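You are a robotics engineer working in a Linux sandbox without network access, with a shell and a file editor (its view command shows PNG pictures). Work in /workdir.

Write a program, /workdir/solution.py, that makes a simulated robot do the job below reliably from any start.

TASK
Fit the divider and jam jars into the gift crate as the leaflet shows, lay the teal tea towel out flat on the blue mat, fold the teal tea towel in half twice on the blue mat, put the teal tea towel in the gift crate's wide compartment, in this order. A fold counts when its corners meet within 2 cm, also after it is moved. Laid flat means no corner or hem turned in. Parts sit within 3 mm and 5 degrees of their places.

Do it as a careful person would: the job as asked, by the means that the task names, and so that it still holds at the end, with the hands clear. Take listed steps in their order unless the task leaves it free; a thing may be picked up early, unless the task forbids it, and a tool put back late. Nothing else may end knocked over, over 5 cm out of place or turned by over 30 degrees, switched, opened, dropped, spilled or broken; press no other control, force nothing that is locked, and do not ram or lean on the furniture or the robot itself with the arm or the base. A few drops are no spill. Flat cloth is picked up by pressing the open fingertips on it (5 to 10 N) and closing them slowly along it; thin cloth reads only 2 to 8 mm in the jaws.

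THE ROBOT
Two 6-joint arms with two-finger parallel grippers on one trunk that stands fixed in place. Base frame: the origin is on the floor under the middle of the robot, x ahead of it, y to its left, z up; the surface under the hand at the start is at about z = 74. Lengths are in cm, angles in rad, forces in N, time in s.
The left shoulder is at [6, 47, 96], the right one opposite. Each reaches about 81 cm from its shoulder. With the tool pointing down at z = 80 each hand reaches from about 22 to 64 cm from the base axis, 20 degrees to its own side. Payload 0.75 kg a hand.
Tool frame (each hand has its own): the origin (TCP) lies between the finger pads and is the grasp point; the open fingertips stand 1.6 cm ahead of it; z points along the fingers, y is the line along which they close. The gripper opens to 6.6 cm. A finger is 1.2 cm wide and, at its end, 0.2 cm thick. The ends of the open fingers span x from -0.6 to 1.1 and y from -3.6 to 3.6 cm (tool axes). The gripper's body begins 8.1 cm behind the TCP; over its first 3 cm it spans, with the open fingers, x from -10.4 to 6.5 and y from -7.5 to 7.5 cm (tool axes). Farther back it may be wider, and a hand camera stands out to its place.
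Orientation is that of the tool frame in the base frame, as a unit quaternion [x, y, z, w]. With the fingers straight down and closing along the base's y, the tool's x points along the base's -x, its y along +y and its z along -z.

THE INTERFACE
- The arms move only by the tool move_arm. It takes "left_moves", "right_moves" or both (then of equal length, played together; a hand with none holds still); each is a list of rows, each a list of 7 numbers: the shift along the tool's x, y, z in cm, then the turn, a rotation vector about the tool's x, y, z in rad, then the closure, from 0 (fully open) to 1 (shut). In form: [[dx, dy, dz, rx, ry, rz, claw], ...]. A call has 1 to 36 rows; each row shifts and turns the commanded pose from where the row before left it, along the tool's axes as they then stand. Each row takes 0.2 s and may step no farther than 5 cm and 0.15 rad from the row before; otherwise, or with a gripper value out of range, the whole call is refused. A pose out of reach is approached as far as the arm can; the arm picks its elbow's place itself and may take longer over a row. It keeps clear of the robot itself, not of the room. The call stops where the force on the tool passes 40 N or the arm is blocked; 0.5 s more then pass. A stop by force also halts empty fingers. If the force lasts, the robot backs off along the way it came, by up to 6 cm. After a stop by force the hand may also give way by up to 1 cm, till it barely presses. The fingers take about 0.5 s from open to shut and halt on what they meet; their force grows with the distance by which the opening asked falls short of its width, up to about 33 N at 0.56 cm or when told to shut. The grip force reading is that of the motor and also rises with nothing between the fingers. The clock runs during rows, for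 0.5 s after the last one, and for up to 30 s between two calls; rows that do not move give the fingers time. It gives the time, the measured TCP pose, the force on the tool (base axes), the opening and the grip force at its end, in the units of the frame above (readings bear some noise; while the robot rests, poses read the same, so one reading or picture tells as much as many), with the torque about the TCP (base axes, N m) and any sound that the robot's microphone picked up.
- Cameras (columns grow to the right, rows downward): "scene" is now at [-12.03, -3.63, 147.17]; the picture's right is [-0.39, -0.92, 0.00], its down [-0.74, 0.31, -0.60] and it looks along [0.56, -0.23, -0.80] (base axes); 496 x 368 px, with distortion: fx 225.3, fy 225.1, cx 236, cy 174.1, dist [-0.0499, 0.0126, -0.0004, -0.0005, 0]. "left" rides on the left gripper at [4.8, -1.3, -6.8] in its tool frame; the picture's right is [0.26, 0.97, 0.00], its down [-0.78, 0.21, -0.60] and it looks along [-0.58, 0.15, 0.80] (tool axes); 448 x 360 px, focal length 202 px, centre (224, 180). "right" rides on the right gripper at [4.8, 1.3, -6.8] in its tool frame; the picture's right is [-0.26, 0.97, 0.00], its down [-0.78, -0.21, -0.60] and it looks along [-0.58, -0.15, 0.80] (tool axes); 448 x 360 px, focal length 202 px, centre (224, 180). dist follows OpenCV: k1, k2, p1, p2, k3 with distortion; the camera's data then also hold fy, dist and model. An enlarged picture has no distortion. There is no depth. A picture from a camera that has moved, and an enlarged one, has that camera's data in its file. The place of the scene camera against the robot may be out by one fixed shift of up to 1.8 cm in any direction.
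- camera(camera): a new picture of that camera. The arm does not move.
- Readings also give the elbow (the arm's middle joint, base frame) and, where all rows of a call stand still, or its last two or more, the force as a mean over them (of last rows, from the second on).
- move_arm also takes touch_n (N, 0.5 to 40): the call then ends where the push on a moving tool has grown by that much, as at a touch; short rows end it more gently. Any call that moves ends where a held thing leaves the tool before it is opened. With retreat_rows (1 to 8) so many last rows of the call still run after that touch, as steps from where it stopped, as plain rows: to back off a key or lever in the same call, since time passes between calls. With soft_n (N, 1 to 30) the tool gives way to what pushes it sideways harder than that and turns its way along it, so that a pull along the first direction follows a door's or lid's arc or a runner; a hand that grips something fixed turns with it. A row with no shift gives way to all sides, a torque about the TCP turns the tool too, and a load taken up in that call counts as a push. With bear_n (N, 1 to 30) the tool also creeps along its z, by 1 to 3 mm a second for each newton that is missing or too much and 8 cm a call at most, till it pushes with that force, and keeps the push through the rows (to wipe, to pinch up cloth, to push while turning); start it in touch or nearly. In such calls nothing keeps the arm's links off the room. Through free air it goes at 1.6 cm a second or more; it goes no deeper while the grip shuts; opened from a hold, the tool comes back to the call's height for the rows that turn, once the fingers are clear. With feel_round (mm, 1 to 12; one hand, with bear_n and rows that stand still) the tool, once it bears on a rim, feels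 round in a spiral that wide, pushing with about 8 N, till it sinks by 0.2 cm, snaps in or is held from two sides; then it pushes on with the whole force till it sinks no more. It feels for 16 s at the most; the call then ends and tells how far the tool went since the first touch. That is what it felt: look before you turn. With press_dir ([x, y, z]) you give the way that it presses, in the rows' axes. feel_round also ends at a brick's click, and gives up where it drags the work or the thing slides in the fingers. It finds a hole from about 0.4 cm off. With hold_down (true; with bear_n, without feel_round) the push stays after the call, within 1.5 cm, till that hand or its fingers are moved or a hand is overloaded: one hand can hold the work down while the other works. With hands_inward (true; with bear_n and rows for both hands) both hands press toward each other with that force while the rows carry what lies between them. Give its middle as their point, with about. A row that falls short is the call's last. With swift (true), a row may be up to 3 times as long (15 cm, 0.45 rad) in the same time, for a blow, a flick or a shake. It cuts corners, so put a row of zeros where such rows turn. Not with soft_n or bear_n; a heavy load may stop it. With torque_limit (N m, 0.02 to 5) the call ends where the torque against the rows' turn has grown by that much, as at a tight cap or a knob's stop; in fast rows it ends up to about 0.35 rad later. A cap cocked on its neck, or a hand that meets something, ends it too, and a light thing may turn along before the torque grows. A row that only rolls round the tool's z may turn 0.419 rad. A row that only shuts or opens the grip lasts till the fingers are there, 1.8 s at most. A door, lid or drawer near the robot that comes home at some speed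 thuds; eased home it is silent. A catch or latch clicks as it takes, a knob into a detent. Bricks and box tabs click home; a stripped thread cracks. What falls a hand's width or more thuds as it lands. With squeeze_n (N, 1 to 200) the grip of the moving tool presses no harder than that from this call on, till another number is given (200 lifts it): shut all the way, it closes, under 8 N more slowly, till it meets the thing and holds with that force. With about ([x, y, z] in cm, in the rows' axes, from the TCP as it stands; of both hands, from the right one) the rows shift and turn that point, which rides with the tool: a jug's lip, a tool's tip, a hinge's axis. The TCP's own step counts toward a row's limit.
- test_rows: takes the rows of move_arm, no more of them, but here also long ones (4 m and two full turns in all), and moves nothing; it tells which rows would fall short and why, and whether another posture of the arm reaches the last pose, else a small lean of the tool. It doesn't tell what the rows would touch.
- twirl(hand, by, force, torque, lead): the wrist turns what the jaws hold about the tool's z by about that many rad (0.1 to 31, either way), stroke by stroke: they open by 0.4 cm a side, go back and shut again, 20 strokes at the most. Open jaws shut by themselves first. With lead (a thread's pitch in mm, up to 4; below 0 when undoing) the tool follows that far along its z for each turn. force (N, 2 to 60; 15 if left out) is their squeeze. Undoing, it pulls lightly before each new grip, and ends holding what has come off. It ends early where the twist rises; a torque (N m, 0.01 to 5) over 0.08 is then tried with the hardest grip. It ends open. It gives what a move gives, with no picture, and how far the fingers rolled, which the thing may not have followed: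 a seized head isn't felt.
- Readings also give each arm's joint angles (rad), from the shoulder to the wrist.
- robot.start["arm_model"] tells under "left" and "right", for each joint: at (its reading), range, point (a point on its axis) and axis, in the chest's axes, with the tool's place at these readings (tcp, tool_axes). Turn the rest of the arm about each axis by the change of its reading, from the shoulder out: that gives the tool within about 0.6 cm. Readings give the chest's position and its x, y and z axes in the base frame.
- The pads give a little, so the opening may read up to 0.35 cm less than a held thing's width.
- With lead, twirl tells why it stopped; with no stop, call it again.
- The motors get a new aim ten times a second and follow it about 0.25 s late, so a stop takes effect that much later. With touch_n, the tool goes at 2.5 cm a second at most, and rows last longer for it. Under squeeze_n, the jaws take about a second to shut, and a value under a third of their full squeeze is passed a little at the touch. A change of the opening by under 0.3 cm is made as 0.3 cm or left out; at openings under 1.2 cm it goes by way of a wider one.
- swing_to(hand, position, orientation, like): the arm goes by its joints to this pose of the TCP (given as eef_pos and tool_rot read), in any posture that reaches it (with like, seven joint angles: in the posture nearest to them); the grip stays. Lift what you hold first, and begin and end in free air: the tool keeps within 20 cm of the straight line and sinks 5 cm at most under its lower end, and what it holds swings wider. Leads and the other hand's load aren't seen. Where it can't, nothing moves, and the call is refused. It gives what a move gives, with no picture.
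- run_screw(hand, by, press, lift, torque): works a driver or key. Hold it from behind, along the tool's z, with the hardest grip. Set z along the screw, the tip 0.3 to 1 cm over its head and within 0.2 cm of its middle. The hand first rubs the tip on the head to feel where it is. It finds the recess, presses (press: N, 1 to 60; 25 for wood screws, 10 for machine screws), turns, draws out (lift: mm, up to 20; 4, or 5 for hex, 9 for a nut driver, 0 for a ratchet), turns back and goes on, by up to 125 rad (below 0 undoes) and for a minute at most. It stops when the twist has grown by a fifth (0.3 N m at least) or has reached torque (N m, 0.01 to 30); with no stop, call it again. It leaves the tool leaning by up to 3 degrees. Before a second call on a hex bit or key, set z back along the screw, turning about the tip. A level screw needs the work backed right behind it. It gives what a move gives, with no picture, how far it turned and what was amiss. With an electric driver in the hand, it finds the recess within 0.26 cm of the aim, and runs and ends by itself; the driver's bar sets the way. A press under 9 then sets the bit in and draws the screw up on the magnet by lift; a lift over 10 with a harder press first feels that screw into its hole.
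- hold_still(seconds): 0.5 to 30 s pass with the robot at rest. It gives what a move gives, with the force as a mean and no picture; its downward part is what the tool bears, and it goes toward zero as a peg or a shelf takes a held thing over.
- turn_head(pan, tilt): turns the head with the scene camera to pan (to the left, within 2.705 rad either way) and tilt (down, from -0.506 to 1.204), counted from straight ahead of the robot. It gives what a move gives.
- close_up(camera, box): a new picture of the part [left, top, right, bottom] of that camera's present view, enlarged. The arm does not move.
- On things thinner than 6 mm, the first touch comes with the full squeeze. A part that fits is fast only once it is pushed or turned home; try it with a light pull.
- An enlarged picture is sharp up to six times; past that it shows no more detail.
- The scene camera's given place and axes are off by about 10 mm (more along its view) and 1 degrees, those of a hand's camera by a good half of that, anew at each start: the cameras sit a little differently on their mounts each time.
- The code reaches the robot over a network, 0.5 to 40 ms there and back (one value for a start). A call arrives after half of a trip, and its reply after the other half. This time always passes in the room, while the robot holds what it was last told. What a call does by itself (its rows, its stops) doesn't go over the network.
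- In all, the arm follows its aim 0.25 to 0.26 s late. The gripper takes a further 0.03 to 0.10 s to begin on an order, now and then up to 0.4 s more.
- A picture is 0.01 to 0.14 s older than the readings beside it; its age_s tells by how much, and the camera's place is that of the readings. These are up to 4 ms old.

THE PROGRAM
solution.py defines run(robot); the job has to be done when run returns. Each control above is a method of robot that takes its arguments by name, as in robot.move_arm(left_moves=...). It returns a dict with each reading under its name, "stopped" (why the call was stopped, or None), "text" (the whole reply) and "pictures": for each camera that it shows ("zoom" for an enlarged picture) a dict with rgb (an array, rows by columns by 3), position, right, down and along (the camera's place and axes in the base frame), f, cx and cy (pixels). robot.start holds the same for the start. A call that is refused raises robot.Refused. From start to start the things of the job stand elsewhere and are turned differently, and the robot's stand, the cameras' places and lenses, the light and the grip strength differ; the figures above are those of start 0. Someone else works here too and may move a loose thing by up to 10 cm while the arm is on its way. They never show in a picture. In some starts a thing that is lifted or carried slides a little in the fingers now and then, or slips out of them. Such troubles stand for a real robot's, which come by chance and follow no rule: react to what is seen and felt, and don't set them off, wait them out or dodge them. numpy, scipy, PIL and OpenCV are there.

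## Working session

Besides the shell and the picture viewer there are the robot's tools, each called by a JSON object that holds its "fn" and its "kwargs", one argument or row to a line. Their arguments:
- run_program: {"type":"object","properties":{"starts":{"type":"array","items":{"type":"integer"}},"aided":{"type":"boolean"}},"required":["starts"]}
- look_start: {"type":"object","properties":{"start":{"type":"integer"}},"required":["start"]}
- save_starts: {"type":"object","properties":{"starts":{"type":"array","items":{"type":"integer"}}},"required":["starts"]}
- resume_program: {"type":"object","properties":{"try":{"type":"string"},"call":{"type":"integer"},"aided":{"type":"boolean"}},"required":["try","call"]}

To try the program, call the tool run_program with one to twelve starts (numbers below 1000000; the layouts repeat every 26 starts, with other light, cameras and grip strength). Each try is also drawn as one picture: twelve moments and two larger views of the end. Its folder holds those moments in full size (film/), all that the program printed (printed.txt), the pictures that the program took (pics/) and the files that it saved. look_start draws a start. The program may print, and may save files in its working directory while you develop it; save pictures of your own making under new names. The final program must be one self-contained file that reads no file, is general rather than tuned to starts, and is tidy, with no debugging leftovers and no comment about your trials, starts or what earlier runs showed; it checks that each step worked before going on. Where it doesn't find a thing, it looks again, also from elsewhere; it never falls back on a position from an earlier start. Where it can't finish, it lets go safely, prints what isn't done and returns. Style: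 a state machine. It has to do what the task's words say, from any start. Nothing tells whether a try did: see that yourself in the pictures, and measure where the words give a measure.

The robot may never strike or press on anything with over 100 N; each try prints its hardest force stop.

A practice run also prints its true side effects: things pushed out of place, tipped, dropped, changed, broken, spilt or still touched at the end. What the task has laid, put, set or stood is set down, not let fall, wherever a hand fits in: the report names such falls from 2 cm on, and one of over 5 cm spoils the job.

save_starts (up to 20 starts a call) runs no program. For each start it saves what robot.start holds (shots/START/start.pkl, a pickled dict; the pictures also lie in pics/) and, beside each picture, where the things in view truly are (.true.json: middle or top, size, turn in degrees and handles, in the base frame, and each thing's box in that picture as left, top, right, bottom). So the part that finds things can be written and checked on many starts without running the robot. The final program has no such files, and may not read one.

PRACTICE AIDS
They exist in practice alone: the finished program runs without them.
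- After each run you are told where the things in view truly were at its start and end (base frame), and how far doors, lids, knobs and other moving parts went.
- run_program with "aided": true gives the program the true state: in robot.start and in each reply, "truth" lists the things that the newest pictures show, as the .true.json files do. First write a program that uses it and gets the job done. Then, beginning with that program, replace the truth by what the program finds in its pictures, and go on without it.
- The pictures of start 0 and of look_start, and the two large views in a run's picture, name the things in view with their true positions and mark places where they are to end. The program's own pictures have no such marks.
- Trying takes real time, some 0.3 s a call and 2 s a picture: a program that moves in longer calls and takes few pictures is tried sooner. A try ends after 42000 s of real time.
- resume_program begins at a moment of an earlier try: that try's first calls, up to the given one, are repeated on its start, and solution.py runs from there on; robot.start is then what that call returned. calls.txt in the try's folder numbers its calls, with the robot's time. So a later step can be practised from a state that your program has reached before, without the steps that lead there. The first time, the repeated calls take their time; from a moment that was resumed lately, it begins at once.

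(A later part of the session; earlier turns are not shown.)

```bash
cd /workdir && sed -n 520,1000p solution.py
```

```text
class Rig(Body):
    """The robot in a frame that is tied to the mat; the head stays still once the mat is found."""

    def __init__(self, robot):
        super().__init__(robot)
        self.mat = self.scene = None

    def park(self, *arms, opening=None):
        def route(arm):
            side = np.sign(arm.shoulder[1])
            return [arm.reach(at(arm.tip, max(arm.tip[2], TABLE_Z + 14)), arm.yaw) or arm.pose,
                    arm.reach(np.array([30.0, 58.0 * side, TABLE_Z + 30]), 0.45 * side)]

        first_that_works(lambda step: self.move({arm: route(arm) for arm in arms or self.arms}, step, opening), (3.5, 2.0, 1.5))
        for arm in arms or self.arms:
            if arm.adrift:
                self.jump(arm, arm.goal)

    def look(self, arm):
        view = View(self.robot.camera(camera=arm.side)["pictures"][arm.side], arm.mount and arm.pose @ arm.mount)
        for side in (-1, 1):
            view.hide(arm.pose((FINGER + [0, arm.width / 2, 0]) * [1, side, 1]))
        return view

    def survey(self, centre, half, z=(TABLE_Z, TABLE_Z)):
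        """An enlarged scene picture of the box over centre ± half."""
        corners = np.array([at(np.add(centre, np.multiply(half, s)), h)
                            for s in ((-1, -1), (-1, 1), (1, 1), (1, -1)) for h in z])
        pixels = self.scene.project(corners)
        middle, size = (pixels.max(axis=0) + pixels.min(axis=0)) / 2, np.array(self.scene.rgb.shape[1::-1])
        half_box = size * min(0.5, (np.ptp(pixels, axis=0) / size).max() / 2)
        middle = np.clip(middle, half_box, size - half_box)
        box = [int(v) for v in (*middle - half_box, *middle + half_box)]
        view = View(self.robot.close_up(camera="scene", box=box)["pictures"]["zoom"], self.scene.pose)
        view.hide(np.array([[x, y, TRUNK_TOP] for x in (0, TRUNK_FRONT) for y in (-65, 65)]))
        return view

    def look_over(self, arm, xy):
        """A picture of the table around this place from high in the hand, which is then parked again."""
        way, far = unit(xy - arm.shoulder[:2]), dist(xy, arm.shoulder[:2])
        out = np.clip(far - 8, 25, 45)
        self.go(arm, arm.reach(at(arm.shoulder[:2] + out * way, TABLE_Z + 25), heading(way),
                               way * np.interp(far - out, [8, 25], [-0.25, 0])), opening=FULL_OPENING)
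        view = self.look(arm)
        self.park(arm)
        return view

    def search(self, find, centre, half, z=(TABLE_Z, TABLE_Z)):
        """What `find` makes of a picture of this box from the head or, if that is nothing, of one from either hand."""
        found = find(self.survey(centre, half, z))
        for arm in (self.right, self.left):
            found = found or find(self.look_over(arm, centre))
        return found

    def aim_head(self, pan):
        """Turns the head to the table, finds the mat and calibrates the scene camera on it."""
        self.note(self.robot.turn_head(pan=pan, tilt=0.9))
        self.scene = View(self.robot.camera(camera="scene")["pictures"]["scene"])
        mat = find_mat(self.scene)
        view = None if mat is None else self.survey(mat, MAT_HALF + 3)
        pose = view and fit_grid(view, mat)
        if pose is None:
            raise Retry("the mat is not in view")
        view.pose = pose
        self.mat = mat + mat_cell([view], mat)
        self.scene.pose = pose

    def calibrate(self, arm):
        """Finds the arm's joint offsets and its camera's mount from views of the mat in several postures."""
        side = np.sign(arm.shoulder[1])
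        spots = [(-20, 4, 28, 0.8, 0.0), (-8, 2, 20, 0.0, 0.0), (-2, 0, 14, 0.7, 0.0), (4, 0, 10, 1.5, 0.15),
                 (-10, -6, 13, 2.6, 0.0), (6, 2, 12, 0.6, -0.2), (-10, -4, 9, -0.3, 0.2), (-6, -4, 14, -1.1, 0.0),
                 (-2, 0, 10, -1.9, -0.15)]
        shots, views = [], []
        for x, y, height, roll, lean in spots:
            xy = self.mat + [x, y - (10 if side < 0 else 0)]
            way = unit(xy - arm.shoulder[:2])
            xy = arm.shoulder[:2] + way * min(dist(xy, arm.shoulder[:2]), 63.0)
            self.go(arm, arm.reach(at(xy, TABLE_Z + height), heading(way) + side * roll, lean * across(way)),
                    opening=FULL_OPENING)
            view = self.look(arm)
            view.pose = fit_grid(view, self.mat)
            if view.pose:
                views.append(view)
                shots.append((arm.q, arm.reading, view.pose))
                misfit = fit_arm(arm, arm.reading.inv() @ view.given, shots)
                self.note(self.reply)
        if len(shots) < 4 or misfit > 1.5:
            raise Retry(f"the {arm.side} hand could not be calibrated")
        arm.base = arm.base + at(-mat_cell(views, self.mat), 0)
        self.note(self.reply)

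    def recentre(self):
        """Moves the frame from the mat's roughly known place to where the arms' own readings put it."""
        shift = at(np.mean([arm.base for arm in self.arms], axis=0), 0)
        self.mat, self.scene.pose = self.mat - shift[:2], self.scene.pose.shifted(-shift)
        for arm in self.arms:
            arm.base, arm.goal = arm.base - shift, arm.goal.shifted(-shift)
        self.note(self.reply)


# ---------------------------------------------------------------- edge models

class Edges:
    """Points on a thing's edges, each with its tangent, the way to its inner side and the colour that side gains."""

    def __init__(self, parts, channels=lambda rgb: rgb):
        self.points, self.tangents, self.normals, self.colours = (np.concatenate(c) for c in zip(*parts))
        self.channels = channels

    @staticmethod
    def line(a, b, normal, colour, count=45):
        return (np.linspace(a, b, count), *(np.tile(v, (count, 1)) for v in (unit(np.subtract(b, a)), normal, colour)))

    @staticmethod
    def arc(centre, radius, outward, colour, angles=np.arange(0, 2 * np.pi, np.pi / 12)):
        spokes = at(along(angles).T, 0)
        return centre + radius * spokes, np.cross(UP, spokes), outward * spokes, np.tile(colour, (len(angles), 1))

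    def best_of(self, view, poses, gap):
        """The one of these poses at which the colours `gap` cm to either side of the edges differ the most."""
        image = self.channels(cv2.GaussianBlur(view.rgb, (0, 0), 1.0))
        inner, outer = (view.project(np.array([pose(self.points + d * self.normals) for pose in poses]))
                        for d in (gap, -gap))
        gain = np.sum((view.sample(image, inner) - view.sample(image, outer)) * self.colours, axis=-1)
        return poses[np.sum(np.tanh(gain / 50) * view.sees(inner) * view.sees(outer), axis=1).argmax()]

    def match(self, view, pose, reach):
        """For the points in view: the strongest edge within `reach` pixels, the way across it, and its strength."""
        pixels = view.project(pose(self.points))
        tangent, normal = (view.project(pose(self.points + 0.05 * v)) - pixels for v in (self.tangents, self.normals))
        way = across(unit(tangent).T).T
        way *= np.sign(np.sum(way * normal, axis=1))[:, None]
        steps = np.arange(-reach - 1, reach + 1.01, 0.5)
        track = pixels[:, None] + steps[:, None] * way[:, None]
        profile = view.sample(self.channels(cv2.GaussianBlur(view.rgb, (0, 0), 0.7)), track)
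        gain = np.einsum("nsc,nc->ns", profile[:, 2:] - profile[:, :-2], self.colours)
        best = np.clip((gain * np.exp(-0.5 * (steps[1:-1] / reach) ** 2)).argmax(axis=1), 1, len(steps) - 4)
        before, peak, after = (gain[np.arange(len(best)), best + k] for k in (-1, 0, 1))
        shift = steps[best + 1] + 0.25 * np.clip((after - before) / (2 * peak - before - after + 1e-9), -2, 2)
        seen = view.sees(track).all(axis=1) & (view.pose.inv()(pose(self.points))[:, 2] > 2)
        return self.points[seen], (pixels + shift[:, None] * way)[seen], way[seen], peak[seen]

    def fit(self, view, pose_of, spread, reaches):
        """The pose pose_of(x), x within about `spread` of zero, that fits best, and the share of the edges found."""
        x = np.zeros(len(spread))
        for reach in reaches:
            points, pixels, way, strength = self.match(view, pose_of(x), reach)
            weight = (strength > 8) * reach / np.sqrt(10 + len(points) / 10)

            def errors(x):
                return np.sum((view.project(pose_of(x)(points)) - pixels) * way, axis=1)

            def misfit(x):
                e = errors(x) * 3 / reach
                return np.r_[2 * weight * np.sign(e) * np.sqrt(np.log1p(e * e)), x / spread]

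            x = least_squares(misfit, x, x_scale=spread, max_nfev=10).x
        return pose_of(x), np.sum((weight > 0) & (np.abs(errors(x)) < 1)) / max(len(points), 0.1 * len(self.points))


class Silhouettes:
    """What several views show of a plainly coloured, convex body; `shows` rates each pixel from 0 to 1."""

    def __init__(self, views, shows):
        self.views = views
        self.images = [((2 * shows(view.rgb) - 1) * view.clear).astype(np.float32) for view in views]

    def core(self, points):
        """Those of these points that lie within most of them."""
        votes = sum(view.sample(image, view.project(points)) for view, image in zip(self.views, self.images))
        return points[votes > len(self.views) / 2]

    def overlap(self, pose, body, under=None):
        """The mean area by which the body covers them; `under` is a second body, which hides it from below."""
        areas = []
        for view, image in zip(self.views, self.images):
            mask, eye = np.zeros(image.shape, np.uint8), pose.inv()(view.pose.p)
            for corners, value in [(body, 1)] + [(under, 0)] * bool(under is not None and eye[2] < body[:, 2].min()):
                cv2.fillConvexPoly(mask, cv2.convexHull((16 * view.project(pose(corners))).astype(np.int32)), value, shift=4)
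            areas.append(cv2.mean(image, mask)[0] * cv2.countNonZero(mask) * (view.pose.inv()(pose.p)[2] / view.f) ** 2)
        return np.mean(areas)


def best_pose(score, poses, spread):
    """The pose with the highest score, within about `spread` (turn, shift) of one of these."""
    def refined(pose):
        simplex = np.r_[np.zeros((1, 6)), np.diag(spread)]
        return pose.nudged(minimize(lambda x: -score(pose.nudged(x)), simplex[0], method="Nelder-Mead",
                                    options={"initial_simplex": simplex, "maxfev": 200}).x)

    return refined(max(map(refined, sorted(poses, key=score)[-8:]), key=score))


def level_pose(xy, yaw):
    return Pose(at(xy, TABLE_Z), rot_z(yaw))


def hue_of(rgb):
    """Hue (rad), saturation and value."""
    hue, saturation, value = np.moveaxis(cv2.cvtColor(rgb, cv2.COLOR_RGB2HSV), -1, 0)
    return np.radians(hue), saturation, value


def has_colour(rgb, hue, spread, saturation):
    h, s, v = hue_of(rgb)
    return (np.abs(wrap(h - np.radians(hue))) < np.radians(spread)) & (s > saturation) & (v > 50)


# ---------------------------------------------------------------- the crate

# In the crate's own frame x leads from the rack of jars to the wide compartment.
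CRATE_HALF = np.array([14.75, 14.2])
CRATE_WALL, CRATE_FLOOR, CRATE_RIM = 0.7, 0.6, 4.2
RACK_TOP, RACK_EDGE = 2.6, -8.3
POCKET_RADIUS = 2.4
POCKETS = np.array([[-11.15, 5.3 * k] for k in range(-2, 3)])
SLOT_X, POST_TOP = -7.6, 3.8
WIDE_X, WIDE_HALF = 3.55, np.array([10.55, 13.5])
DIVIDER = np.array([1.2, 26.8, 4.8])
LID_RADIUS, LID_HEIGHT, JAR_HEIGHT = 2.06, 1.3, 6.8
LID_TOP, DIVIDER_TOP = CRATE_FLOOR + JAR_HEIGHT, CRATE_FLOOR + DIVIDER[2]
LYING_HEIGHT = CRATE_FLOOR + 2.2
WOOD, WOOD_AND_DIVIDER = (40, 19, 0.22), (27, 32, 0.22)
DARK_WOOD = (14, 9, 0.4)
LID_COLOURS = {"red": lambda r, g, b: r - np.maximum(g, b) - 2 * np.abs(g - b),
               "yellow": lambda r, g, b: g - b - 1.5 * np.abs(r - g),
               "green": lambda r, g, b: g - np.maximum(r, b),
               "purple": lambda r, g, b: 2 * np.minimum(b - r, r - g),
               "pink": lambda r, g, b: 1.5 * (np.minimum(r, b) - g) - 4 * np.maximum(b - np.minimum(r + 5, 1.55 * g), 0)}
LID_PURITY = {"red": 0.35, "yellow": 0.15, "green": 0.18, "purple": 0.15, "pink": 0.08}


def likeness(rgb, colour):
    return np.maximum(LID_COLOURS[colour](*np.moveaxis(rgb, -1, 0)), -20)


def crate_edges():
    parts = [Edges.line([RACK_EDGE, -12, RACK_TOP], [RACK_EDGE, 12, RACK_TOP], [-1, 0, 0], (1, 1, 0))]
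    parts += [Edges.arc(at(pocket, RACK_TOP), POCKET_RADIUS, 1, (1, 1, 0)) for pocket in POCKETS]
    for out in np.array([[1, 0], [0, 1], [-1, 0], [0, -1]]):
        for inset, side, colour in ((0, -1, (1, 1, -1)), (CRATE_WALL, 1, (1, 1, 0))):
            middle, half = out * (CRATE_HALF - inset), across(out) * (CRATE_HALF - 1.2)
            parts.append(Edges.line(at(middle - half, CRATE_RIM), at(middle + half, CRATE_RIM), at(side * out, 0), colour))
    return Edges(parts)


CRATE_EDGES = crate_edges()


def guess_crate(view):
    """Rough poses that the crate may have, from the patch of wood that it makes; a filled rack can be missing from it."""
    pitch = 0.5
    points = plan_points((48.0, -10.0), (32, 70), pitch)
    top = view.sample(view.rgb, view.project(at(points, TABLE_Z + CRATE_RIM / 2)))
    for colour in (WOOD, WOOD_AND_DIVIDER):
        wood = closed(opened(has_colour(top, *colour), 1), 2)
        labels, count = ndimage.label(opened(ndimage.binary_fill_holes(wood), 1.2 / pitch))
        for k in range(count):
            middle, size, angle = cv2.minAreaRect(points[labels == k + 1].astype(np.float32))
            if 21 < min(size) and 25 < max(size) < 40:
                return [level_pose(middle, np.radians(angle + 90 * quarter)) @ Pose([x, 0, 0])
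                        for quarter in range(4) for x in (0, -3.2)]
    return []


def fit_crate(view, guesses, reach, least):
    """The crate's pose within `reach` cm of a guess; None if less than the share `least` of its edges shows."""
    poses = [level_pose(xy, guess.yaw + a) for guess in guesses for a in np.linspace(-0.025, 0.025, 5) * reach ** 2
             for xy in plan_points(guess.p[:2], (reach, reach), reach / 4).reshape(-1, 2)]
    crate = CRATE_EDGES.best_of(view, poses, 0.1 + reach / 8)

    def pose_of(x):
        return view.pose.nudged(x[3:]) @ view.pose.inv() @ crate.nudged(np.r_[0, 0, x[2], x[:2], 0])

    pose, share = CRATE_EDGES.fit(view, pose_of, np.array([0.3, 0.3, 0.02] + [0.003] * 3 + [0.12] * 3), (4, 3, 2, 2))
    return pose if share > least else None


def cylinder(radius, low, high):
    ring = radius * along(np.arange(12) * np.pi / 6).T
    return np.r_[at(ring, low), at(ring, high)]


JAR_BODY = cylinder(2.45, -JAR_HEIGHT, 0.1)
LID_BODY = cylinder(2.18, -LID_HEIGHT, 0)
JAR_CORE = np.concatenate([cylinder(1.7, -z, z - JAR_HEIGHT) for z in np.linspace(0.7, 3.1, 5)])
GLASS_BODY = np.r_[cylinder(2.3, -JAR_HEIGHT, -2.2), cylinder(1.9, -2.2, -LID_HEIGHT)]
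DIVIDER_BODY = np.array([[x, y, z] for x in (-0.7, 0.7) for y in (-13.4, 13.4) for z in (-DIVIDER[2], 0.1)])


def shows_lid(view, colour, lid):
    face = view.sample(view.rgb, view.project(lid(at(plan_points((0, 0), (1.2, 1.2), 0.3), 0))))
    return likeness(face, colour).mean() > 15


def fit_lid(view, colour, lid, shifts, spread):
    """The pose of the lid's top face, within `spread` of the given one under one of the shifts; None if it is not there."""
    away = heading(-lid.inv()(view.pose.p))
    edges = Edges([Edges.arc(np.zeros(3), LID_RADIUS, -1, (1,), away + np.linspace(-1.6, 1.6, 40))],
                  lambda rgb: likeness(rgb, colour)[..., None])
    lid = edges.best_of(view, [lid @ Pose(shift) for shift in shifts], 0.15)
    pose, share = edges.fit(view, lambda x: lid @ Pose(x), np.array(spread), (4, 2, 2))
    return pose if share > 0.65 and shows_lid(view, colour, pose) else None


def standing_lid(view, colour, lid, reach, spread_z):
    return fit_lid(view, colour, lid, at(plan_points((0, 0), (reach, reach), 0.12).reshape(-1, 2), 0), (0.3, 0.3, spread_z))


def spot_filter(image, radius):
    return cv2.GaussianBlur(image, (0, 0), 0.55 * radius) - cv2.GaussianBlur(image, (0, 0), 1.2 * radius)


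def find_lids(view, crate):
    """The lid of each jar that stands upright in or near the crate."""
    pitch = 0.25
    points = plan_points(crate.p[:2], (28, 28), pitch)
    top = view.sample(view.rgb, view.project(at(points, TABLE_Z + LID_TOP)))
    lids, free = {}, np.ones(points.shape[:2])
    for colour in LID_COLOURS:
        score = spot_filter(likeness(top, colour), LID_RADIUS / pitch) * free
        xy = points[np.unravel_index(score.argmax(), score.shape)]
        lid = standing_lid(view, colour, Pose(at(xy, TABLE_Z + LID_TOP), crate.R), 1.5, 0.03)
        if lid:
            lids[colour] = lid
            free *= np.linalg.norm(points - lid.p[:2], axis=-1) > 2.5
    return lids


def reconciled(*sightings):
    """Merges sightings of lids. Where they differ, the one with most lids is right; of those that agree, the first counts."""
    trusted = {colour: lid for lids in sorted(sightings[::-1], key=len) for colour, lid in lids.items()}
    return {colour: next(lids[colour] for lids in sightings if colour in lids and dist(lids[colour].p, lid.p) < 2.5)
            for colour, lid in trusted.items()}


def lid_silhouettes(views, colour):
    def shows(rgb):
        purity = np.maximum(likeness(rgb, colour), 0) / np.maximum(rgb.max(axis=-1), 70)
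        return np.clip((purity - np.percentile(purity, 80)) / LID_PURITY[colour] - 0.5, 0, 1)

    return Silhouettes(views, shows)


def space_over(centre, half):
    return np.array([at(plan_points(centre[:2], (half, half), 0.5), TABLE_Z + z) for z in np.arange(1, 12, 0.5)])


def find_spot(views, colour, centre, half):
    """The point over centre ± half at which the views agree best on a spot of a lid's size and this colour."""
    points = space_over(centre, half)
    spots = [spot_filter(np.maximum(likeness(view.rgb, colour), 0) * view.clear, 1.6 * view.f / dist(view.pose.p, centre))
             for view in views]
    strength = sum(view.sample(np.maximum(spot, 0), view.project(points)) for view, spot in zip(views, spots))
    return points[np.unravel_index(strength.argmax(), strength.shape)]


def within_wood(points):
    """Which of these points, in the crate's frame, lie within the table, the crate or its fitted divider."""
    xy, (x, _, z) = points[:, :2], points.T
    inset = np.min(CRATE_HALF - np.abs(xy), axis=1)
    rack = (x < RACK_EDGE) & (np.linalg.norm(xy[:, None] - POCKETS, axis=-1).min(axis=1) > POCKET_RADIUS)
    return z < np.select([inset < 0, inset < CRATE_WALL, np.abs(x - SLOT_X) < DIVIDER[0] / 2, rack],
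                         [0, CRATE_RIM, DIVIDER_TOP, RACK_TOP], CRATE_FLOOR)


def locate_standing_jar(views, colour, spot, crate):
    """The lid's top face if the views agree that its jar stands upright under this spot, where there is room for it."""
    lids = [standing_lid(view, colour, Pose(at(spot, TABLE_Z + LID_TOP)), 1.2, 0.03) for view in views]
    places = np.array([lid.p for lid in lids if lid])
    if len(places) < 2 or np.linalg.norm(places.std(axis=0)) > 0.13 * len(places):
        return None
    lid = Pose(places.mean(axis=0), crate.R)
    return None if within_wood((crate.inv() @ lid)(JAR_CORE)).mean() > 0.04 else lid


def locate_toppled_jar(views, colour, spot, crate):
    """The top face, with its y axis level, of the lid at this spot if its jar lies or leans; None if it does not show."""
    shapes = lid_silhouettes(views, colour)
    glass = Silhouettes(views, lambda rgb: np.clip(1 - 2 * hue_of(rgb)[1], 0, 1))

    def score(lid):
        return shapes.overlap(lid, LID_BODY, GLASS_BODY) - min(4, 60 * within_wood((crate.inv() @ lid)(JAR_CORE)).mean())

    def fit(z, tilts, spread):
        poses = [Pose(at(spot, z), rot_z(yaw) @ rot_y(tilt)) @ Pose(LID_HEIGHT / 2 * UP)
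                 for tilt in tilts for yaw in np.arange(0, 2 * np.pi, 0.35 / np.sin(tilt))]
        return best_pose(score, poses, spread)

    lid = fit(spot[2], np.arange(0.1, 2.4, 0.37), [0.25, 0.25, 0, 0.5, 0.5, 0.5])
    if lid(-LID_HEIGHT / 2 * UP)[2] < TABLE_Z + LYING_HEIGHT + 0.7:
        lid = fit(TABLE_Z + LYING_HEIGHT, [np.pi / 2], [0.25, 0, 0, 0, 0.5, 0.5])
        reverse = best_pose(score, [lid @ Pose(-LID_HEIGHT * UP, turn([np.pi, 0, 0]))], [0.1, 0, 0, 0, 0.3, 0.3])
        lid = max(lid, reverse, key=lambda pose: score(pose) + 0.09 * glass.overlap(pose, GLASS_BODY))
    return Pose(lid.p, rot_z(heading(lid.R[:, 2])) @ rot_y(lid.tilt)) if shapes.overlap(lid, LID_BODY, GLASS_BODY) > 0.9 else None


def shows_divider(view, pose):
    pixels = view.project(pose(np.linspace([0, -12.5, 0], [0, 12.5, 0], 50)))
    face = view.sample(cv2.GaussianBlur(view.rgb, (0, 0), 1.0), pixels[:, None])
    hue, saturation, _ = hue_of(face)
    seen = view.sees(pixels)
    return np.sum(seen & (np.abs(wrap(hue[:, 0] - 0.2)) < 0.25) & (saturation[:, 0] > 0.12)) > max(0.7 * seen.sum(), 10)


def find_divider(view, crate, height=DIVIDER_TOP):
    """The divider where it stands on its edge in or near the crate, with its top at this height."""
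    points = plan_points(crate.p[:2], (28, 28), 0.25)
    top = view.sample(view.rgb, view.project(at(points, TABLE_Z + height)))
    labels, count = ndimage.label(opened(has_colour(top, *DARK_WOOD), 1))
    if not count:
        return None
    patch = points[labels == np.argmax(np.bincount(labels.ravel())[1:]) + 1]
    middle, yaw = patch.mean(axis=0), heading(np.linalg.eigh(np.cov(patch.T))[1][:, 0])
    yaw = crate.yaw + wrap(2 * (yaw - crate.yaw)) / 2
    middle = middle + unit((crate.p - view.pose.p)[:2])
    poses = [level_pose(middle, yaw + a) @ Pose([x, y, height]) for x in np.arange(-2.4, 2.5, 0.2)
             for y in np.arange(-3, 3.1, 0.5) for a in np.linspace(-0.2, 0.2, 17)]
    eye, parts = poses[len(poses) // 2].inv()(view.pose.p), []
    for side in (-1, 1):
        x, y = side * DIVIDER[:2] / 2
        face_shows = side * (eye[0] - x) > 0
        parts += [Edges.line([x, -0.98 * y, 0], [x, 0.98 * y, 0], [-side, 0, 0], (0.6, 0.6, 0.6) if face_shows else (1, -2, 1)),
                  Edges.line([-0.3, y, 0], [0.3, y, 0], [0, -side, 0], (1, -2, 1), 4)]
    edges = Edges(parts)
    pose, share = edges.fit(view, edges.best_of(view, poses, 0.2).nudged, np.array([1e-3, 1e-3, 0.02, 0.3, 0.5, 0.03]),
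                            (4, 3, 2, 2))
    return pose if share > 0.4 and shows_divider(view, pose) else None


def locate_divider(views, crate):
    """The divider on the floor, on the rack or on the slots' posts, wherever two views agree best on its place."""

    def discord(pair):
        if not all(pair):
            return 1.2
        x, y, _ = np.abs(pair[0].inv()(pair[1].p))
        _, off_middle, height = np.abs(crate.inv()(pair[0].p))
        return x + 0.1 * min(y, 2) + 0.3 * min(off_middle, 2) + 0.07 * (height - DIVIDER_TOP)

    pairs = [[find_divider(view, crate, foot + DIVIDER[2]) for view in views] for foot in (CRATE_FLOOR, RACK_TOP, POST_TOP)]
    first, second = min(pairs, key=discord)
    return first or second


def locate_toppled_divider(views, crate):
    """The divider's upper edge face, whether it stands, leans or lies; None if it does not show."""
    shapes = Silhouettes(views, lambda rgb: has_colour(cv2.GaussianBlur(rgb, (0, 0), 0.7), 9, 14, 0.15))
    core = shapes.core(space_over(crate.p, 28))
    if len(core) < 100:
        return None
    yaw = heading(np.linalg.eigh(np.cov(core[:, :2].T))[1][:, 0])
    level = Pose(np.median(core, axis=0), rot_z(crate.yaw + wrap(2 * (yaw - crate.yaw)) / 2))
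    box = DIVIDER / 2 * list(itertools.product((-1, 1), repeat=3))
    poses = [level @ Pose([0, y, 0], rot_y(tilt)) for y in np.arange(-4, 4.1, 1) for tilt in np.arange(-1.5, 1.6, 0.2)]
    middle = best_pose(lambda pose: shapes.overlap(pose, box), poses, [0.04, 0.25, 0.04, 0.5, 0.7, 0.5])
    return middle @ Pose(R=rot_y(np.pi * (middle.R[2, 2] < 0))) @ Pose(DIVIDER[2] / 2 * UP)


def between_walls(divider):
    """The divider's pose in the crate, bounded along its length by the little play that the side walls leave it."""
    x, y, z = divider.p
    play = max(0, WIDE_HALF[1] - 0.07 - np.abs(divider.R[1, :2]) @ DIVIDER[:2] / 2)
    inside = abs(x) < CRATE_HALF[0] and abs(y) < 3 and abs(divider.R[2, 1]) < 0.05
    return Pose([x, np.clip(y, -play, play), z], divider.R) if inside else divider


def read_leaflet(view):
    """The lids' colours in the order of POCKETS, from a drawing of the filled rack; None if there is none in view."""
    images = [likeness(view.rgb, colour) for colour in LID_COLOURS]
    score = np.max([spot_filter(image, 4) for image in images], axis=0)
    peaks = np.argwhere(score == ndimage.maximum_filter(score, 7))
    spots = peaks[np.argsort(-score[tuple(peaks.T)])[:120], ::-1].astype(float)
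    wood, best, plan = has_colour(view.rgb, *WOOD).astype(np.float32), 5.0, None
    for first, last in itertools.combinations(spots, 2):
        step = (last - first) / 4
        gaps = np.linalg.norm(np.linspace(first, last, 5)[:, None] - spots, axis=-1)
        if not 6 < np.linalg.norm(step) < 30 or gaps.min(axis=1).max() > 0.25 * np.linalg.norm(step):
            continue
```

```bash
cd /workdir && sed -n 1000,1480p solution.py
```

```text
            continue
        row = spots[gaps.argmin(axis=1)]
        votes = np.array([view.sample(image, row) for image in images]).T
        places, order = linear_sum_assignment(-votes)
        left, right = (view.sample(wood, row[1:4] + side * 2.5 * across(step)).mean() for side in (1, -1))
        if votes[places, order].min() > best and abs(left - right) > 0.6:
            best, plan = votes[places, order].min(), [list(LID_COLOURS)[k] for k in order[::1 if left > right else -1]]
    return plan


# ---------------------------------------------------------------- divider and jars

GRIP_DEPTH = 1.5
JAR_WIDTH, JAR_LIFT = 4.3, 8.0
CARRY_TOP = LID_TOP + JAR_LIFT
DIVIDER_TILT = -0.15
POCKET_SEARCH = ((0, 0), (-0.1, 0.1), (-0.1, -0.15), (-0.3, 0.15), (0.15, 0.15), (0.1, -0.3))


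def divider_pose(x, y, foot, tilt):
    """The divider's top face when the middle of its foot is at this height and this far from its place."""
    return Pose([SLOT_X + x, y, foot], rot_y(tilt)) @ Pose(DIVIDER[2] * UP)


def in_slots(divider):
    return bool(divider and dist(divider.p, (SLOT_X, 0, DIVIDER_TOP)) < 0.4 and abs(divider.yaw) < 0.03)


def roll_of(divider):
    """How far the divider is tipped about its length."""
    return float(np.arctan2(-divider.R[2, 0], divider.R[2, 2]))


def level_axes(divider):
    return rot_z(heading(divider.R[:, 1]) - np.pi / 2)


def stands(lid):
    return lid.tilt < 0.25 and abs(lid.p[2] - LID_TOP) < 0.4


def lies_on_floor(lid):
    return lid(-JAR_HEIGHT / 2 * UP)[2] < LYING_HEIGHT + 0.7 and np.all(np.abs(lid.p[:2]) < CRATE_HALF)


def way_off_walls(lid):
    """The shift that leaves room for the fingers round a lid in the wide compartment."""
    xy = lid(-LID_HEIGHT / 2 * UP)[:2] - [WIDE_X, 0]
    return np.clip(xy, 5 - WIDE_HALF, WIDE_HALF - 5) - xy


class Packer(Rig):
    """Fits the parts into the crate with the right hand. Their poses (top faces) are kept in the crate's frame."""

    def __init__(self, robot):
        super().__init__(robot)
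        self.plan = self.crate = self.divider = self.held = self.origin = None
        self.lids, self.strays, self.divider_fitted = {}, [], False

    # -- looking

    def read_plan(self):
        self.park(self.right)
        for y in (-15, -40, 10, 35):
            self.plan = self.plan or read_leaflet(self.survey(self.mat + [30, y], (5, 30), (TABLE_Z, TABLE_Z + 22)))
        self.plan = self.plan or self.search(read_leaflet, self.mat + [30, -15], (5, 45), (TABLE_Z, TABLE_Z + 22))
        if not self.plan:
            raise Retry("the leaflet could not be read")

    def survey_crate(self):
        """Finds the crate and its parts; what the head cannot make out is looked for from the hand."""
        self.park(self.right)
        guesses = self.search(guess_crate, np.array([48, -20]), (28, 55))
        if self.crate:
            guesses = [guess for guess in guesses if abs(wrap(guess.yaw - self.crate.yaw)) < np.pi / 4] + [self.crate]
        if not guesses:
            raise Retry("the crate is not in view")
        view = self.survey(guesses[0].p[:2], (23, 23), (TABLE_Z, TABLE_Z + LID_TOP))
        crate = fit_crate(view, guesses, 1.6, 0.35) or fit_crate(self.look_over(self.right, guesses[0].p[:2]), guesses, 1.6, 0.35)
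        if crate is None:
            raise Retry("the crate could not be made out")
        lids, divider = find_lids(view, crate), crate @ self.divider if self.divider_fitted else None
        if divider is None or len(lids) < len(POCKETS):
            other = self.look_over(self.right, crate.p[:2])
            unmoved = {colour: crate @ lid for colour, lid in self.lids.items()
                       if any(shows_lid(picture, colour, crate @ lid) for picture in (view, other))}
            lids, divider = reconciled(lids, unmoved, find_lids(other, crate)), divider or locate_divider((view, other), crate)
        self.crate, self.divider = crate, divider and between_walls(crate.inv() @ divider)
        self.lids = {colour: crate.inv() @ lid for colour, lid in lids.items()}
        if not self.sight_crate(view, 0.8) and not self.sight_crate(self.look_over(self.right, crate.p[:2]), 0.7):
            self.crate = None
            raise Retry("the crate could not be made out")
        self.lids = {colour: self.crate.inv() @ lid for colour, lid in lids.items()}

    def crate_in(self, view, least):
        for lid in self.lids.values():
            view.hide((self.crate @ lid)(JAR_BODY))
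        if self.divider:
            view.hide((self.crate @ self.divider)(DIVIDER_BODY))
        return fit_crate(view, [self.crate], 0.8, least)

    def sight_crate(self, view, least=0.6):
        """Corrects the crate's pose from a picture; one from the hand makes it right for the arm's present posture."""
        crate = self.crate_in(view, least)
        self.crate = crate or self.crate
        return crate is not None

    def look_round(self, xy, half):
        """Pictures of this place from the head and, from three sides, from the hand."""
        arm = self.right
        self.park(arm)
        views = [self.survey(xy, (half, half), (TABLE_Z, TABLE_Z + LID_TOP))]
        for yaw in heading(xy - arm.shoulder[:2]) + np.array([-2.0, 0, 2.0]):
            pose = arm.reach(at(xy - 5.5 * along(yaw), TABLE_Z + 15), yaw, 0.2 * along(yaw))
            if pose and self.is_clear(pose):
                self.go(arm, pose, opening=FULL_OPENING)
                views.append(self.look(arm))
        return views

    def sight_jar(self, colour):
        """Finds a jar that may have toppled."""
        views = self.look_round(self.crate.p[:2], 28)
        near = find_spot(views, colour, self.crate.p, 26)
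        views = self.look_round(near[:2], 15)
        spot = find_spot(views, colour, near, 8)
        for view, other in itertools.product(views, (self.crate @ self.lids[c] for c in self.lids if c != colour)):
            if dist(other.p[:2], view.pose.p[:2]) < dist(spot[:2], view.pose.p[:2]):
                view.hide(other(JAR_BODY))
        lid = locate_standing_jar(views, colour, spot, self.crate) or locate_toppled_jar(views, colour, spot, self.crate)
        if lid is None:
            raise Retry(f"the {colour} jar is not in view")
        lid = self.crate.inv() @ lid
        self.lids[colour] = Pose(at(lid.p, LID_TOP)) if stands(lid) else lid

    def sight_divider(self):
        """Finds the divider, which may have toppled. If it stands level, the finer fit to its edges is kept."""
        views = self.look_round(self.crate([SLOT_X / 2, 0, 0])[:2], 25)
        for view, lid in itertools.product(views, self.lids.values()):
            view.hide((self.crate @ lid)(JAR_BODY))
        divider = locate_toppled_divider(views, self.crate)
        if divider is None:
            raise Retry("the divider is not in view")
        divider = self.crate.inv() @ divider
        if abs(roll_of(divider)) < 0.3:
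            divider = divider @ Pose(-DIVIDER[2] / 2 * UP, rot_y(-roll_of(divider))) @ Pose(DIVIDER[2] / 2 * UP)
        if not self.divider or divider.tilt > 0.08 or dist(divider.p[::2], self.divider.p[::2]) > 1.2:
            self.divider = between_walls(divider)

    def place_of(self, colour):
        return Pose(at(POCKETS[self.plan.index(colour)], LID_TOP))

    def loose_jars(self):
        """The jars that are not in their pockets, the one nearest to the rack first; those not seen come last."""
        loose = [c for c in self.plan if c not in self.lids or dist(self.lids[c].p, self.place_of(c).p) > 0.8]
        return sorted(loose, key=lambda c: self.lids[c].p[0] if c in self.lids else np.inf)

    # -- holding

    def is_clear(self, pose):
        """Whether the gripper's body stays off the trunk, the crate with its jars, and the leaflet behind the mat."""
        body = pose(HAND_BODY)
        x, y, height = (self.crate.inv()(body)).T
        crate_top = np.select([np.abs(x - POCKETS[0, 0]) < LID_RADIUS + 1, np.abs(x - SLOT_X) < 2],
                              [LID_TOP, DIVIDER_TOP], CRATE_RIM)
        for lid in self.lids.values():
            crate_top[np.hypot(x - lid.p[0], y - lid.p[1]) < LID_RADIUS + 1] = LID_TOP
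        return not np.any((body[:, 0] < TRUNK_FRONT + 1) & (body[:, 2] < TRUNK_TOP + 0.8)
                          | (body[:, 0] > LEAFLET_FRONT + 0.4 * height) & (body[:, 1] < 21)
                          | (np.abs(x) < CRATE_HALF[0] + 1) & (np.abs(y) < CRATE_HALF[1] + 1) & (height < crate_top + 0.8))

    def grasp_for(self, places, turns):
        """The tool's pose against a part's top face that best reaches it at all these places; the fingers close
        across the crate, turned from that by one of `turns`."""
        options = []
        for yaw, lean in itertools.product(np.add.outer([-np.pi / 2, np.pi / 2], turns).ravel(), np.arange(-0.4, 0.41, 0.05)):
            R = pointing_down(yaw, lean * along(yaw))
            grasp = Pose(-GRIP_DEPTH * UP - FINGERTIP * R[:, 2], R)
            margin = min(self.right.margin(self.crate @ place @ grasp) for place in places)
            options.append((min(margin, 0.25) - 0.5 * abs(lean) - 0.1 * abs(np.cos(yaw)) + 0.01 * margin, margin, grasp))
        _, margin, grasp = max(options, key=lambda option: option[0] - 10 * (option[1] < 0.02))
        if margin < 0.02:
            raise Retry("a part is out of reach")
        return grasp

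    def approach(self, pose, opening, height=4.0):
        self.go(self.right, pose.raised(height + 4), pose.raised(height), opening=opening)
        return self.look(self.right)

    def take(self, part, grasp, width):
        """Grips the part whose top face is at this pose."""
        arm = self.right
        self.go(arm, (part @ grasp).raised(1.2), step=1.2)
        self.go(arm, part @ grasp, step=0.6)
        self.grip([arm], 0)
        if abs(arm.width - width) > 0.35:
            self.let_go(width + 1.2)
            raise Retry("the grip missed")
        self.held, self.origin = arm.pose.inv() @ part, self.crate.inv() @ part

    @property
    def carried(self):
        """The held part's pose in the crate's frame."""
        return self.crate.inv() @ self.right.pose @ self.held

    def check_hold(self):
        if self.right.width < 0.5:
            self.held = None
            raise Retry("a part slipped out of the fingers")

    def carry(self, *places, step, free=True):
        """Takes the held part through these poses."""
        self.go(self.right, *(self.crate @ place @ self.held.inv() for place in places), step=step, free=free)
        self.check_hold()

    def lift(self, top):
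        self.carry(Pose(at(self.carried.p, top), self.carried.R), step=1.2)

    def sweep(self, place, way):
        """Slides the held part to this pose, pushing on along `way` while friction holds it back; gives the last aim."""
        for extra in np.arange(0.3, 1.31, 0.2):
            aim = place.shifted(np.multiply(way, extra))
            self.carry(aim, step=0.15, free=False)
            if (self.carried.p - place.p) @ way > -0.05:
                break
        return aim

    def seat(self, force, lowest):
        """Presses the held part down for as long as it sinks, or to about `lowest`; gives its top's height."""
        for _ in range(8):
            before = self.carried.p[2]
            self.press(self.right, force, np.zeros((8, 3)), [0] * 8)
            self.check_hold()
            if self.carried.p[2] > before - 0.1 or self.carried.p[2] < lowest:
                break
        return self.carried.p[2]

    def ease_off(self, height):
        self.jump(self.right, self.right.pose.raised(height))

    def let_go(self, opening):
        self.grip([self.right], opening, count=3, wait=1)
        self.held = None
        self.ease_off(0.8)
        self.go(self.right, self.right.pose.raised(6), step=1.5)

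    def set_down(self, place, by_height):
        self.lift(by_height)
        self.carry(Pose(at(place.p, by_height), place.R), place.raised(1), step=1.5)
        self.seat(4, place.p[2] - 0.2)
        self.let_go(self.right.width + 1.2)

    def put_back(self):
        """Sets the held part down where it was taken from; the divider goes in askew, to clear the walls."""
        if self.right.width > 2:
            self.set_down(self.origin, CARRY_TOP)
        else:
            self.set_down(Pose(self.origin.p * [1, 0, 1], rot_z(0.2)), self.origin.p[2] + JAR_LIFT)

    # -- the divider

    def insert_divider(self, side):
        """Lands the divider on the nearer posts, slides one end to its wall so that the other clears the rim,
        and sweeps the low edge across until it catches in both slots."""
        self.lift(DIVIDER_TOP + 6.4)
        self.carry(divider_pose(0.75, -0.15 * side, 6.5, DIVIDER_TILT), step=1.0)
        self.divider = self.carried
        self.sight_crate(self.look(self.right))
        self.carry(divider_pose(0.75, -0.15 * side, 4.7, DIVIDER_TILT), step=0.4)
        posts = self.seat(5, DIVIDER_TOP + 2) - DIVIDER[2]
        self.ease_off(0.2)
        aim = self.sweep(divider_pose(0.7, 0.25 * side, posts - 0.05, DIVIDER_TILT), [0, side, 0])
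        self.carry(aim.raised(-0.4), step=0.15, free=False)
        foot = self.carried.p[2] - DIVIDER[2]
        seated = foot > posts - 0.75 and self.sweep_into_slots(min(posts, foot))
        if not seated:
            self.ease_off(0.5)
            self.level_divider()
        return seated

    def sweep_into_slots(self, foot):
        self.carry(divider_pose(0.6, 0, foot - 0.4, DIVIDER_TILT), step=0.15, free=False)
        self.sweep(divider_pose(-0.25, 0, foot - 0.6, DIVIDER_TILT), [-1, 0, 0])
        self.carry(divider_pose(-0.4, 0, foot - 1.0, 0), divider_pose(-0.15, 0, foot - 1.4, 0), step=0.15, free=False)
        return self.seat(5, DIVIDER_TOP - 0.3) < DIVIDER_TOP + 0.7

    def level_divider(self):
        """Presses the divider on the crate's end wall, which levels it if it has turned in the fingers."""
        ledge = divider_pose(CRATE_WALL / 2 - CRATE_HALF[0] - SLOT_X, 0, CRATE_RIM, 0)
        self.lift(ledge.p[2] + 3.5)
        self.carry(ledge.raised(3.5), step=1.0)
        self.carry(ledge.raised(0.6), step=0.4, free=False)
        self.seat(5, ledge.p[2] - 0.5)
        self.ease_off(0.5)

    def take_standing_divider(self, grasp):
        view = self.approach(self.crate @ self.divider @ grasp, 3.2, 5.5)
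        if not shows_divider(view, self.crate @ self.divider) or not self.sight_crate(view):
            raise Retry("the divider is not where it was")
        self.take(self.crate @ self.divider, grasp, DIVIDER[0] - 0.1)

    def fit_divider(self):
        grasp = self.grasp_for([Pose(self.divider.p, level_axes(self.divider)), divider_pose(0, 0, CRATE_FLOOR, 0),
                                divider_pose(0, 0, 7, DIVIDER_TILT)], [0.0])
        if self.divider.tilt < 1:
            self.take_standing_divider(grasp)
        else:
            self.take_lying_divider(grasp)
            self.regrip_divider(grasp)
        self.held = Pose(self.held.p * [1, 0, 1], grasp.R.T)
        if not any(self.insert_divider(side) for side in (1, -1) * 2):
            raise Retry("the divider does not go into its slots")
        self.let_go(2.6)

    # -- the jars

    def lid_offset(self, view, colour):
        """How much higher than reckoned the held lid shows in the hand's picture."""
        reckoned = self.right.pose @ self.held
        lid = fit_lid(view, colour, reckoned, np.outer(np.arange(-1.6, 0.8, 0.1), UP), (0.02, 0.1, 0.3))
        return lid and lid.p[2] - reckoned.p[2]

    def follow_slide(self, colour, offset):
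        """Looks whether the jar has slid down in the fingers since its lid had this offset, and allows for that."""
        view = self.look(self.right)
        now = self.lid_offset(view, colour)
        if None not in (now, offset) and now < offset - 0.35:
            self.held = self.held @ Pose((now - offset) * UP)
        return view

    def insert_jar(self, colour, aim, offset):
        """Lowers the jar onto its pocket and presses lightly; if it stays on the rim it is lifted again."""
        self.carry(aim.raised(3.6), step=1.0)
        view = self.follow_slide(colour, offset)
        view.hide((self.right.pose @ self.held)(JAR_BODY))
        if not self.crate_in(view, 0.25) and not self.crate_in(self.survey(self.crate.p[:2], (23, 23)), 0.3):
            raise Retry("the crate is not where it was")
        self.carry(aim.raised(2.8), step=0.4)
        self.carry(aim.raised(1.7), step=0.3, free=False)
        seated = self.seat(3, LID_TOP) < LID_TOP + 0.6
        if not seated:
            self.ease_off(0.6)
            self.lift(LID_TOP + 4.4)
        return seated

    def fit_jar(self, colour):
        place, lid = self.place_of(colour), self.lids[colour]
        grasp = self.grasp_for([pose.raised(h) for pose in (lid, place) for h in (0, JAR_LIFT)], np.arange(-3, 4) * np.pi / 16)
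        if not self.sight_crate(self.approach(self.crate @ place @ grasp, 5.8)):
            raise Retry("the crate is not where it was")
        lid = standing_lid(self.approach(self.crate @ lid @ grasp, 5.8), colour, self.crate @ lid, 0.9, 0.05)
        if lid is None:
            raise Retry(f"the {colour} jar is not where it was")
        self.take(lid, grasp, JAR_WIDTH)
        del self.lids[colour]
        offset = self.lid_offset(self.look(self.right), colour)
        self.lift(CARRY_TOP)
        self.carry(place.raised(JAR_LIFT), step=2.5)
        self.follow_slide(colour, offset)
        if not any(self.insert_jar(colour, place.shifted(at(xy, 0)), offset) for xy in POCKET_SEARCH):
            raise Retry(f"the {colour} jar does not go into its pocket")
        self.lids[colour] = place
        self.let_go(5.3)

    # -- a jar that has toppled

    def drag_off_walls(self, colour):
        """Sets the fingertips astride the lying jar and slides it toward the compartment's middle."""
        arm, lid = self.right, self.crate @ self.lids[colour]
        top, shift = at(lid(-JAR_HEIGHT / 2 * UP), TABLE_Z + 5.8), self.crate.R @ at(way_off_walls(self.lids[colour]), 0)
        poses = [arm.reach(top, heading(side * lid.R[:, 2]), level=True) for side in (-1, 1)]
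        if not any(poses):
            raise Retry(f"the {colour} jar is out of reach")
        pose = max(filter(None, poses), key=arm.margin)
        self.go(arm, pose.raised(8), opening=2.8)
        self.go(arm, pose, step=1.0)
        self.press(arm, 3, np.r_[np.zeros((8, 3)), np.linspace(0, shift + 1.2 * unit(shift), 12)], [2.8] * 20)
        self.ease_off(1.5)

    def free_spots(self, colour):
        """Places in the wide compartment for this jar to stand, the roomiest first."""
        def room(xy):
            return min([dist(xy, lid(-depth * UP)[:2]) for other, lid in self.lids.items() if other != colour
                        for depth in (1, 5)], default=9)

        spots = plan_points((WIDE_X, 0), (6, 9), 3).reshape(-1, 2)
        return sorted((xy for xy in spots if room(xy) > 6.5), key=lambda xy: 0.1 * dist(xy, (WIDE_X, 0)) - min(room(xy), 9))

    def righting(self, colour):
        """A grasp on the toppled jar's lid and a place for it, such that the hand leans least at both ends. If the
        hand cannot lean far enough to stand it up, the place is one where it lies across the arm's direction."""
        def fits(place, grasp):
            pose = self.crate @ place @ grasp
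            return (min(self.right.margin(pose.raised(h)) for h in (0, CARRY_TOP - place.p[2])) > 0.08
                    and all(self.is_clear(pose @ Pose(-back * UP)) for back in (0, 3, 6)))

        lid, spots = self.lids[colour], self.free_spots(colour)
        any_way = heading(lid.R[:, 2]) + np.array(sorted(np.linspace(-3, 3, 17), key=abs))
        crosswise = heading(self.crate.inv()(self.right.shoulder)) + np.array([-1.2, 1.2, -1.6, 1.6, -0.8, 0.8])
        for tilt, height, yaws in ((0, 3.4, any_way), (0.2, 3.6, any_way), (np.pi / 2, 2.2, crosswise)):
            leans = sorted(np.arange(0, 2.2 if tilt > 1 else 1.25, 0.05), key=lambda lean: abs(2 * lean - lid.tilt - tilt))
            for R in (pointing_down(side, (lean, 0)) for lean in leans for side in (0, np.pi)):
                grasp = Pose(-LID_HEIGHT / 2 * UP - 0.5 * R[:, 2], R)
                for xy, yaw in itertools.product(spots, yaws) if fits(lid, grasp) else ():
                    place = Pose(at(xy, CRATE_FLOOR + height), rot_z(yaw) @ rot_y(tilt)) @ Pose(JAR_HEIGHT / 2 * UP)
                    if fits(place, grasp):
                        return grasp, place
        raise Retry(f"the {colour} jar cannot be stood up")

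    def stand_up(self, colour):
        grasp, place = self.righting(colour)
        lid = self.crate @ self.lids.pop(colour)
        above = (lid @ grasp).raised(TABLE_Z + CARRY_TOP - lid.p[2])
        self.go(self.right, above, opening=5.6)
        self.take(lid, grasp, JAR_WIDTH)
        self.origin = place
        self.put_back()

    # -- the divider when it has toppled

    def room_beside_divider(self, y):
        return min([dist(self.divider([0, y, -2])[:2], lid.p[:2]) for lid in self.lids.values()] + [8])

    def gap_between_jars(self):
        """The place along the divider, near its middle, that is farthest from the jars."""
        return max(np.arange(-6, 6.1, 0.25), key=lambda y: self.room_beside_divider(y) - 0.15 * abs(y))

    def standing_divider(self):
        """The divider's pose when stood on its foot, clear of the jars."""
        foot = self.divider(-DIVIDER[2] * UP)
        foot[0] = min([foot[0]] + [lid.p[0] - 5.6 for lid in self.lids.values()])
        return between_walls(Pose(foot + DIVIDER[2] * UP, level_axes(self.divider)))

    def right_divider(self):
        """Grips the leaning divider by its faces, which turns it square to the fingers, and stands it on its foot."""
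        hold, roll = Pose([0, self.gap_between_jars(), -2.1]), np.clip(roll_of(self.divider), -0.5, 0.35)
        squared = Pose(self.divider(hold.p), level_axes(self.divider) @ rot_y(roll)) @ Pose(GRIP_DEPTH * UP)
        standing = self.standing_divider() @ hold @ Pose(GRIP_DEPTH * UP)
        grasp = self.grasp_for([squared, squared.raised(6), standing], [0.0])
        self.go(self.right, (self.crate @ squared @ grasp).raised(7), opening=5.0)
        self.take(self.crate @ squared, grasp, DIVIDER[0] - 0.1)
        self.carry(standing.raised(0.3), step=0.4, free=False)
        self.seat(4, standing.p[2] - 1.2)
        self.let_go(2.6)

    def take_lying_divider(self, grasp):
        """Lifts the divider by its edges; the held frame is then its middle, with z across its faces."""
        y = self.gap_between_jars()
        middle = Pose(self.divider([0, y, -DIVIDER[2] / 2]), level_axes(self.divider))
        middle.p[2] = max(middle.p[2], CRATE_FLOOR + DIVIDER[0] / 2)
        hold = middle.raised(GRIP_DEPTH - min(1.2, middle.p[2] - CRATE_FLOOR - 0.3))
        self.sight_crate(self.approach(self.crate @ hold @ grasp, 6.2, 8.5))
        self.take(self.crate @ hold, grasp, DIVIDER[2] - 0.1)
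        self.held = self.held @ hold.inv() @ middle @ Pose([0, -y, 0])
        self.origin = self.carried
        self.lift(CARRY_TOP)

    def regrip_divider(self, grasp):
        """The left hand takes the divider's end, gives it a quarter turn and hands it back, to be held by its faces."""
        left, right = self.arms
        sloping = Pose([34, 0, TABLE_Z + 17], turn([0.6, 0, 0]))
        half_turn = np.pi * (grasp.R[1, 0] > 0)
        middle = sloping @ Pose(R=rot_z(half_turn))
        end = sloping @ Pose([0, DIVIDER[1] / 2 - 1.2, 0], turn([np.pi / 2, 0, 0]) @ rot_z(np.pi))
        self.carry(self.crate.inv() @ middle.raised(3), self.crate.inv() @ middle, step=2.0)
        try:
            self.go(left, end @ Pose(-8 * UP), opening=5.0)
            self.go(left, end, step=1.0)
            self.grip([left], 0)
            if abs(left.width - DIVIDER[0]) > 0.5:
                raise Retry("the grip missed")
            in_left = left.pose.inv()(right.pose(self.held.p)) * [1, 0, 1]
            self.grip([right], FULL_OPENING, count=3, wait=1)
            self.held = None
            self.go(right, right.pose @ Pose(-6 * UP), middle @ Pose(7 * UP) @ grasp, step=1.5)
            self.go(left, end @ Pose(R=rot_z(half_turn - np.pi / 2)), step=1.5)
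            self.take(Pose(left.pose(in_left), middle.R) @ Pose(DIVIDER[2] / 2 * UP), grasp, DIVIDER[0] - 0.1)
            self.origin = self.standing_divider()
        finally:
            if not self.held:
                self.go(left, Pose(at(left.pose.p, TABLE_Z + 5), left.pose.R), step=1.0, free=False)
            self.grip([left], 5.0, count=3, wait=1)
```

```bash
cd /workdir && cp -r src tmp/src_270 && cp solution.py tmp/solution_270.py && grep -n "open(\|pickle\|truth\|import " solution.py; md5sum solution.py
```

```text
1:import itertools
2:import re
4:import cv2
5:import numpy as np
6:from scipy import ndimage
7:from scipy.optimize import least_squares, linear_sum_assignment, minimize
8:from scipy.spatial.transform import Rotation
05c2abae16f9edafc4fffd9066695a15  solution.py
```

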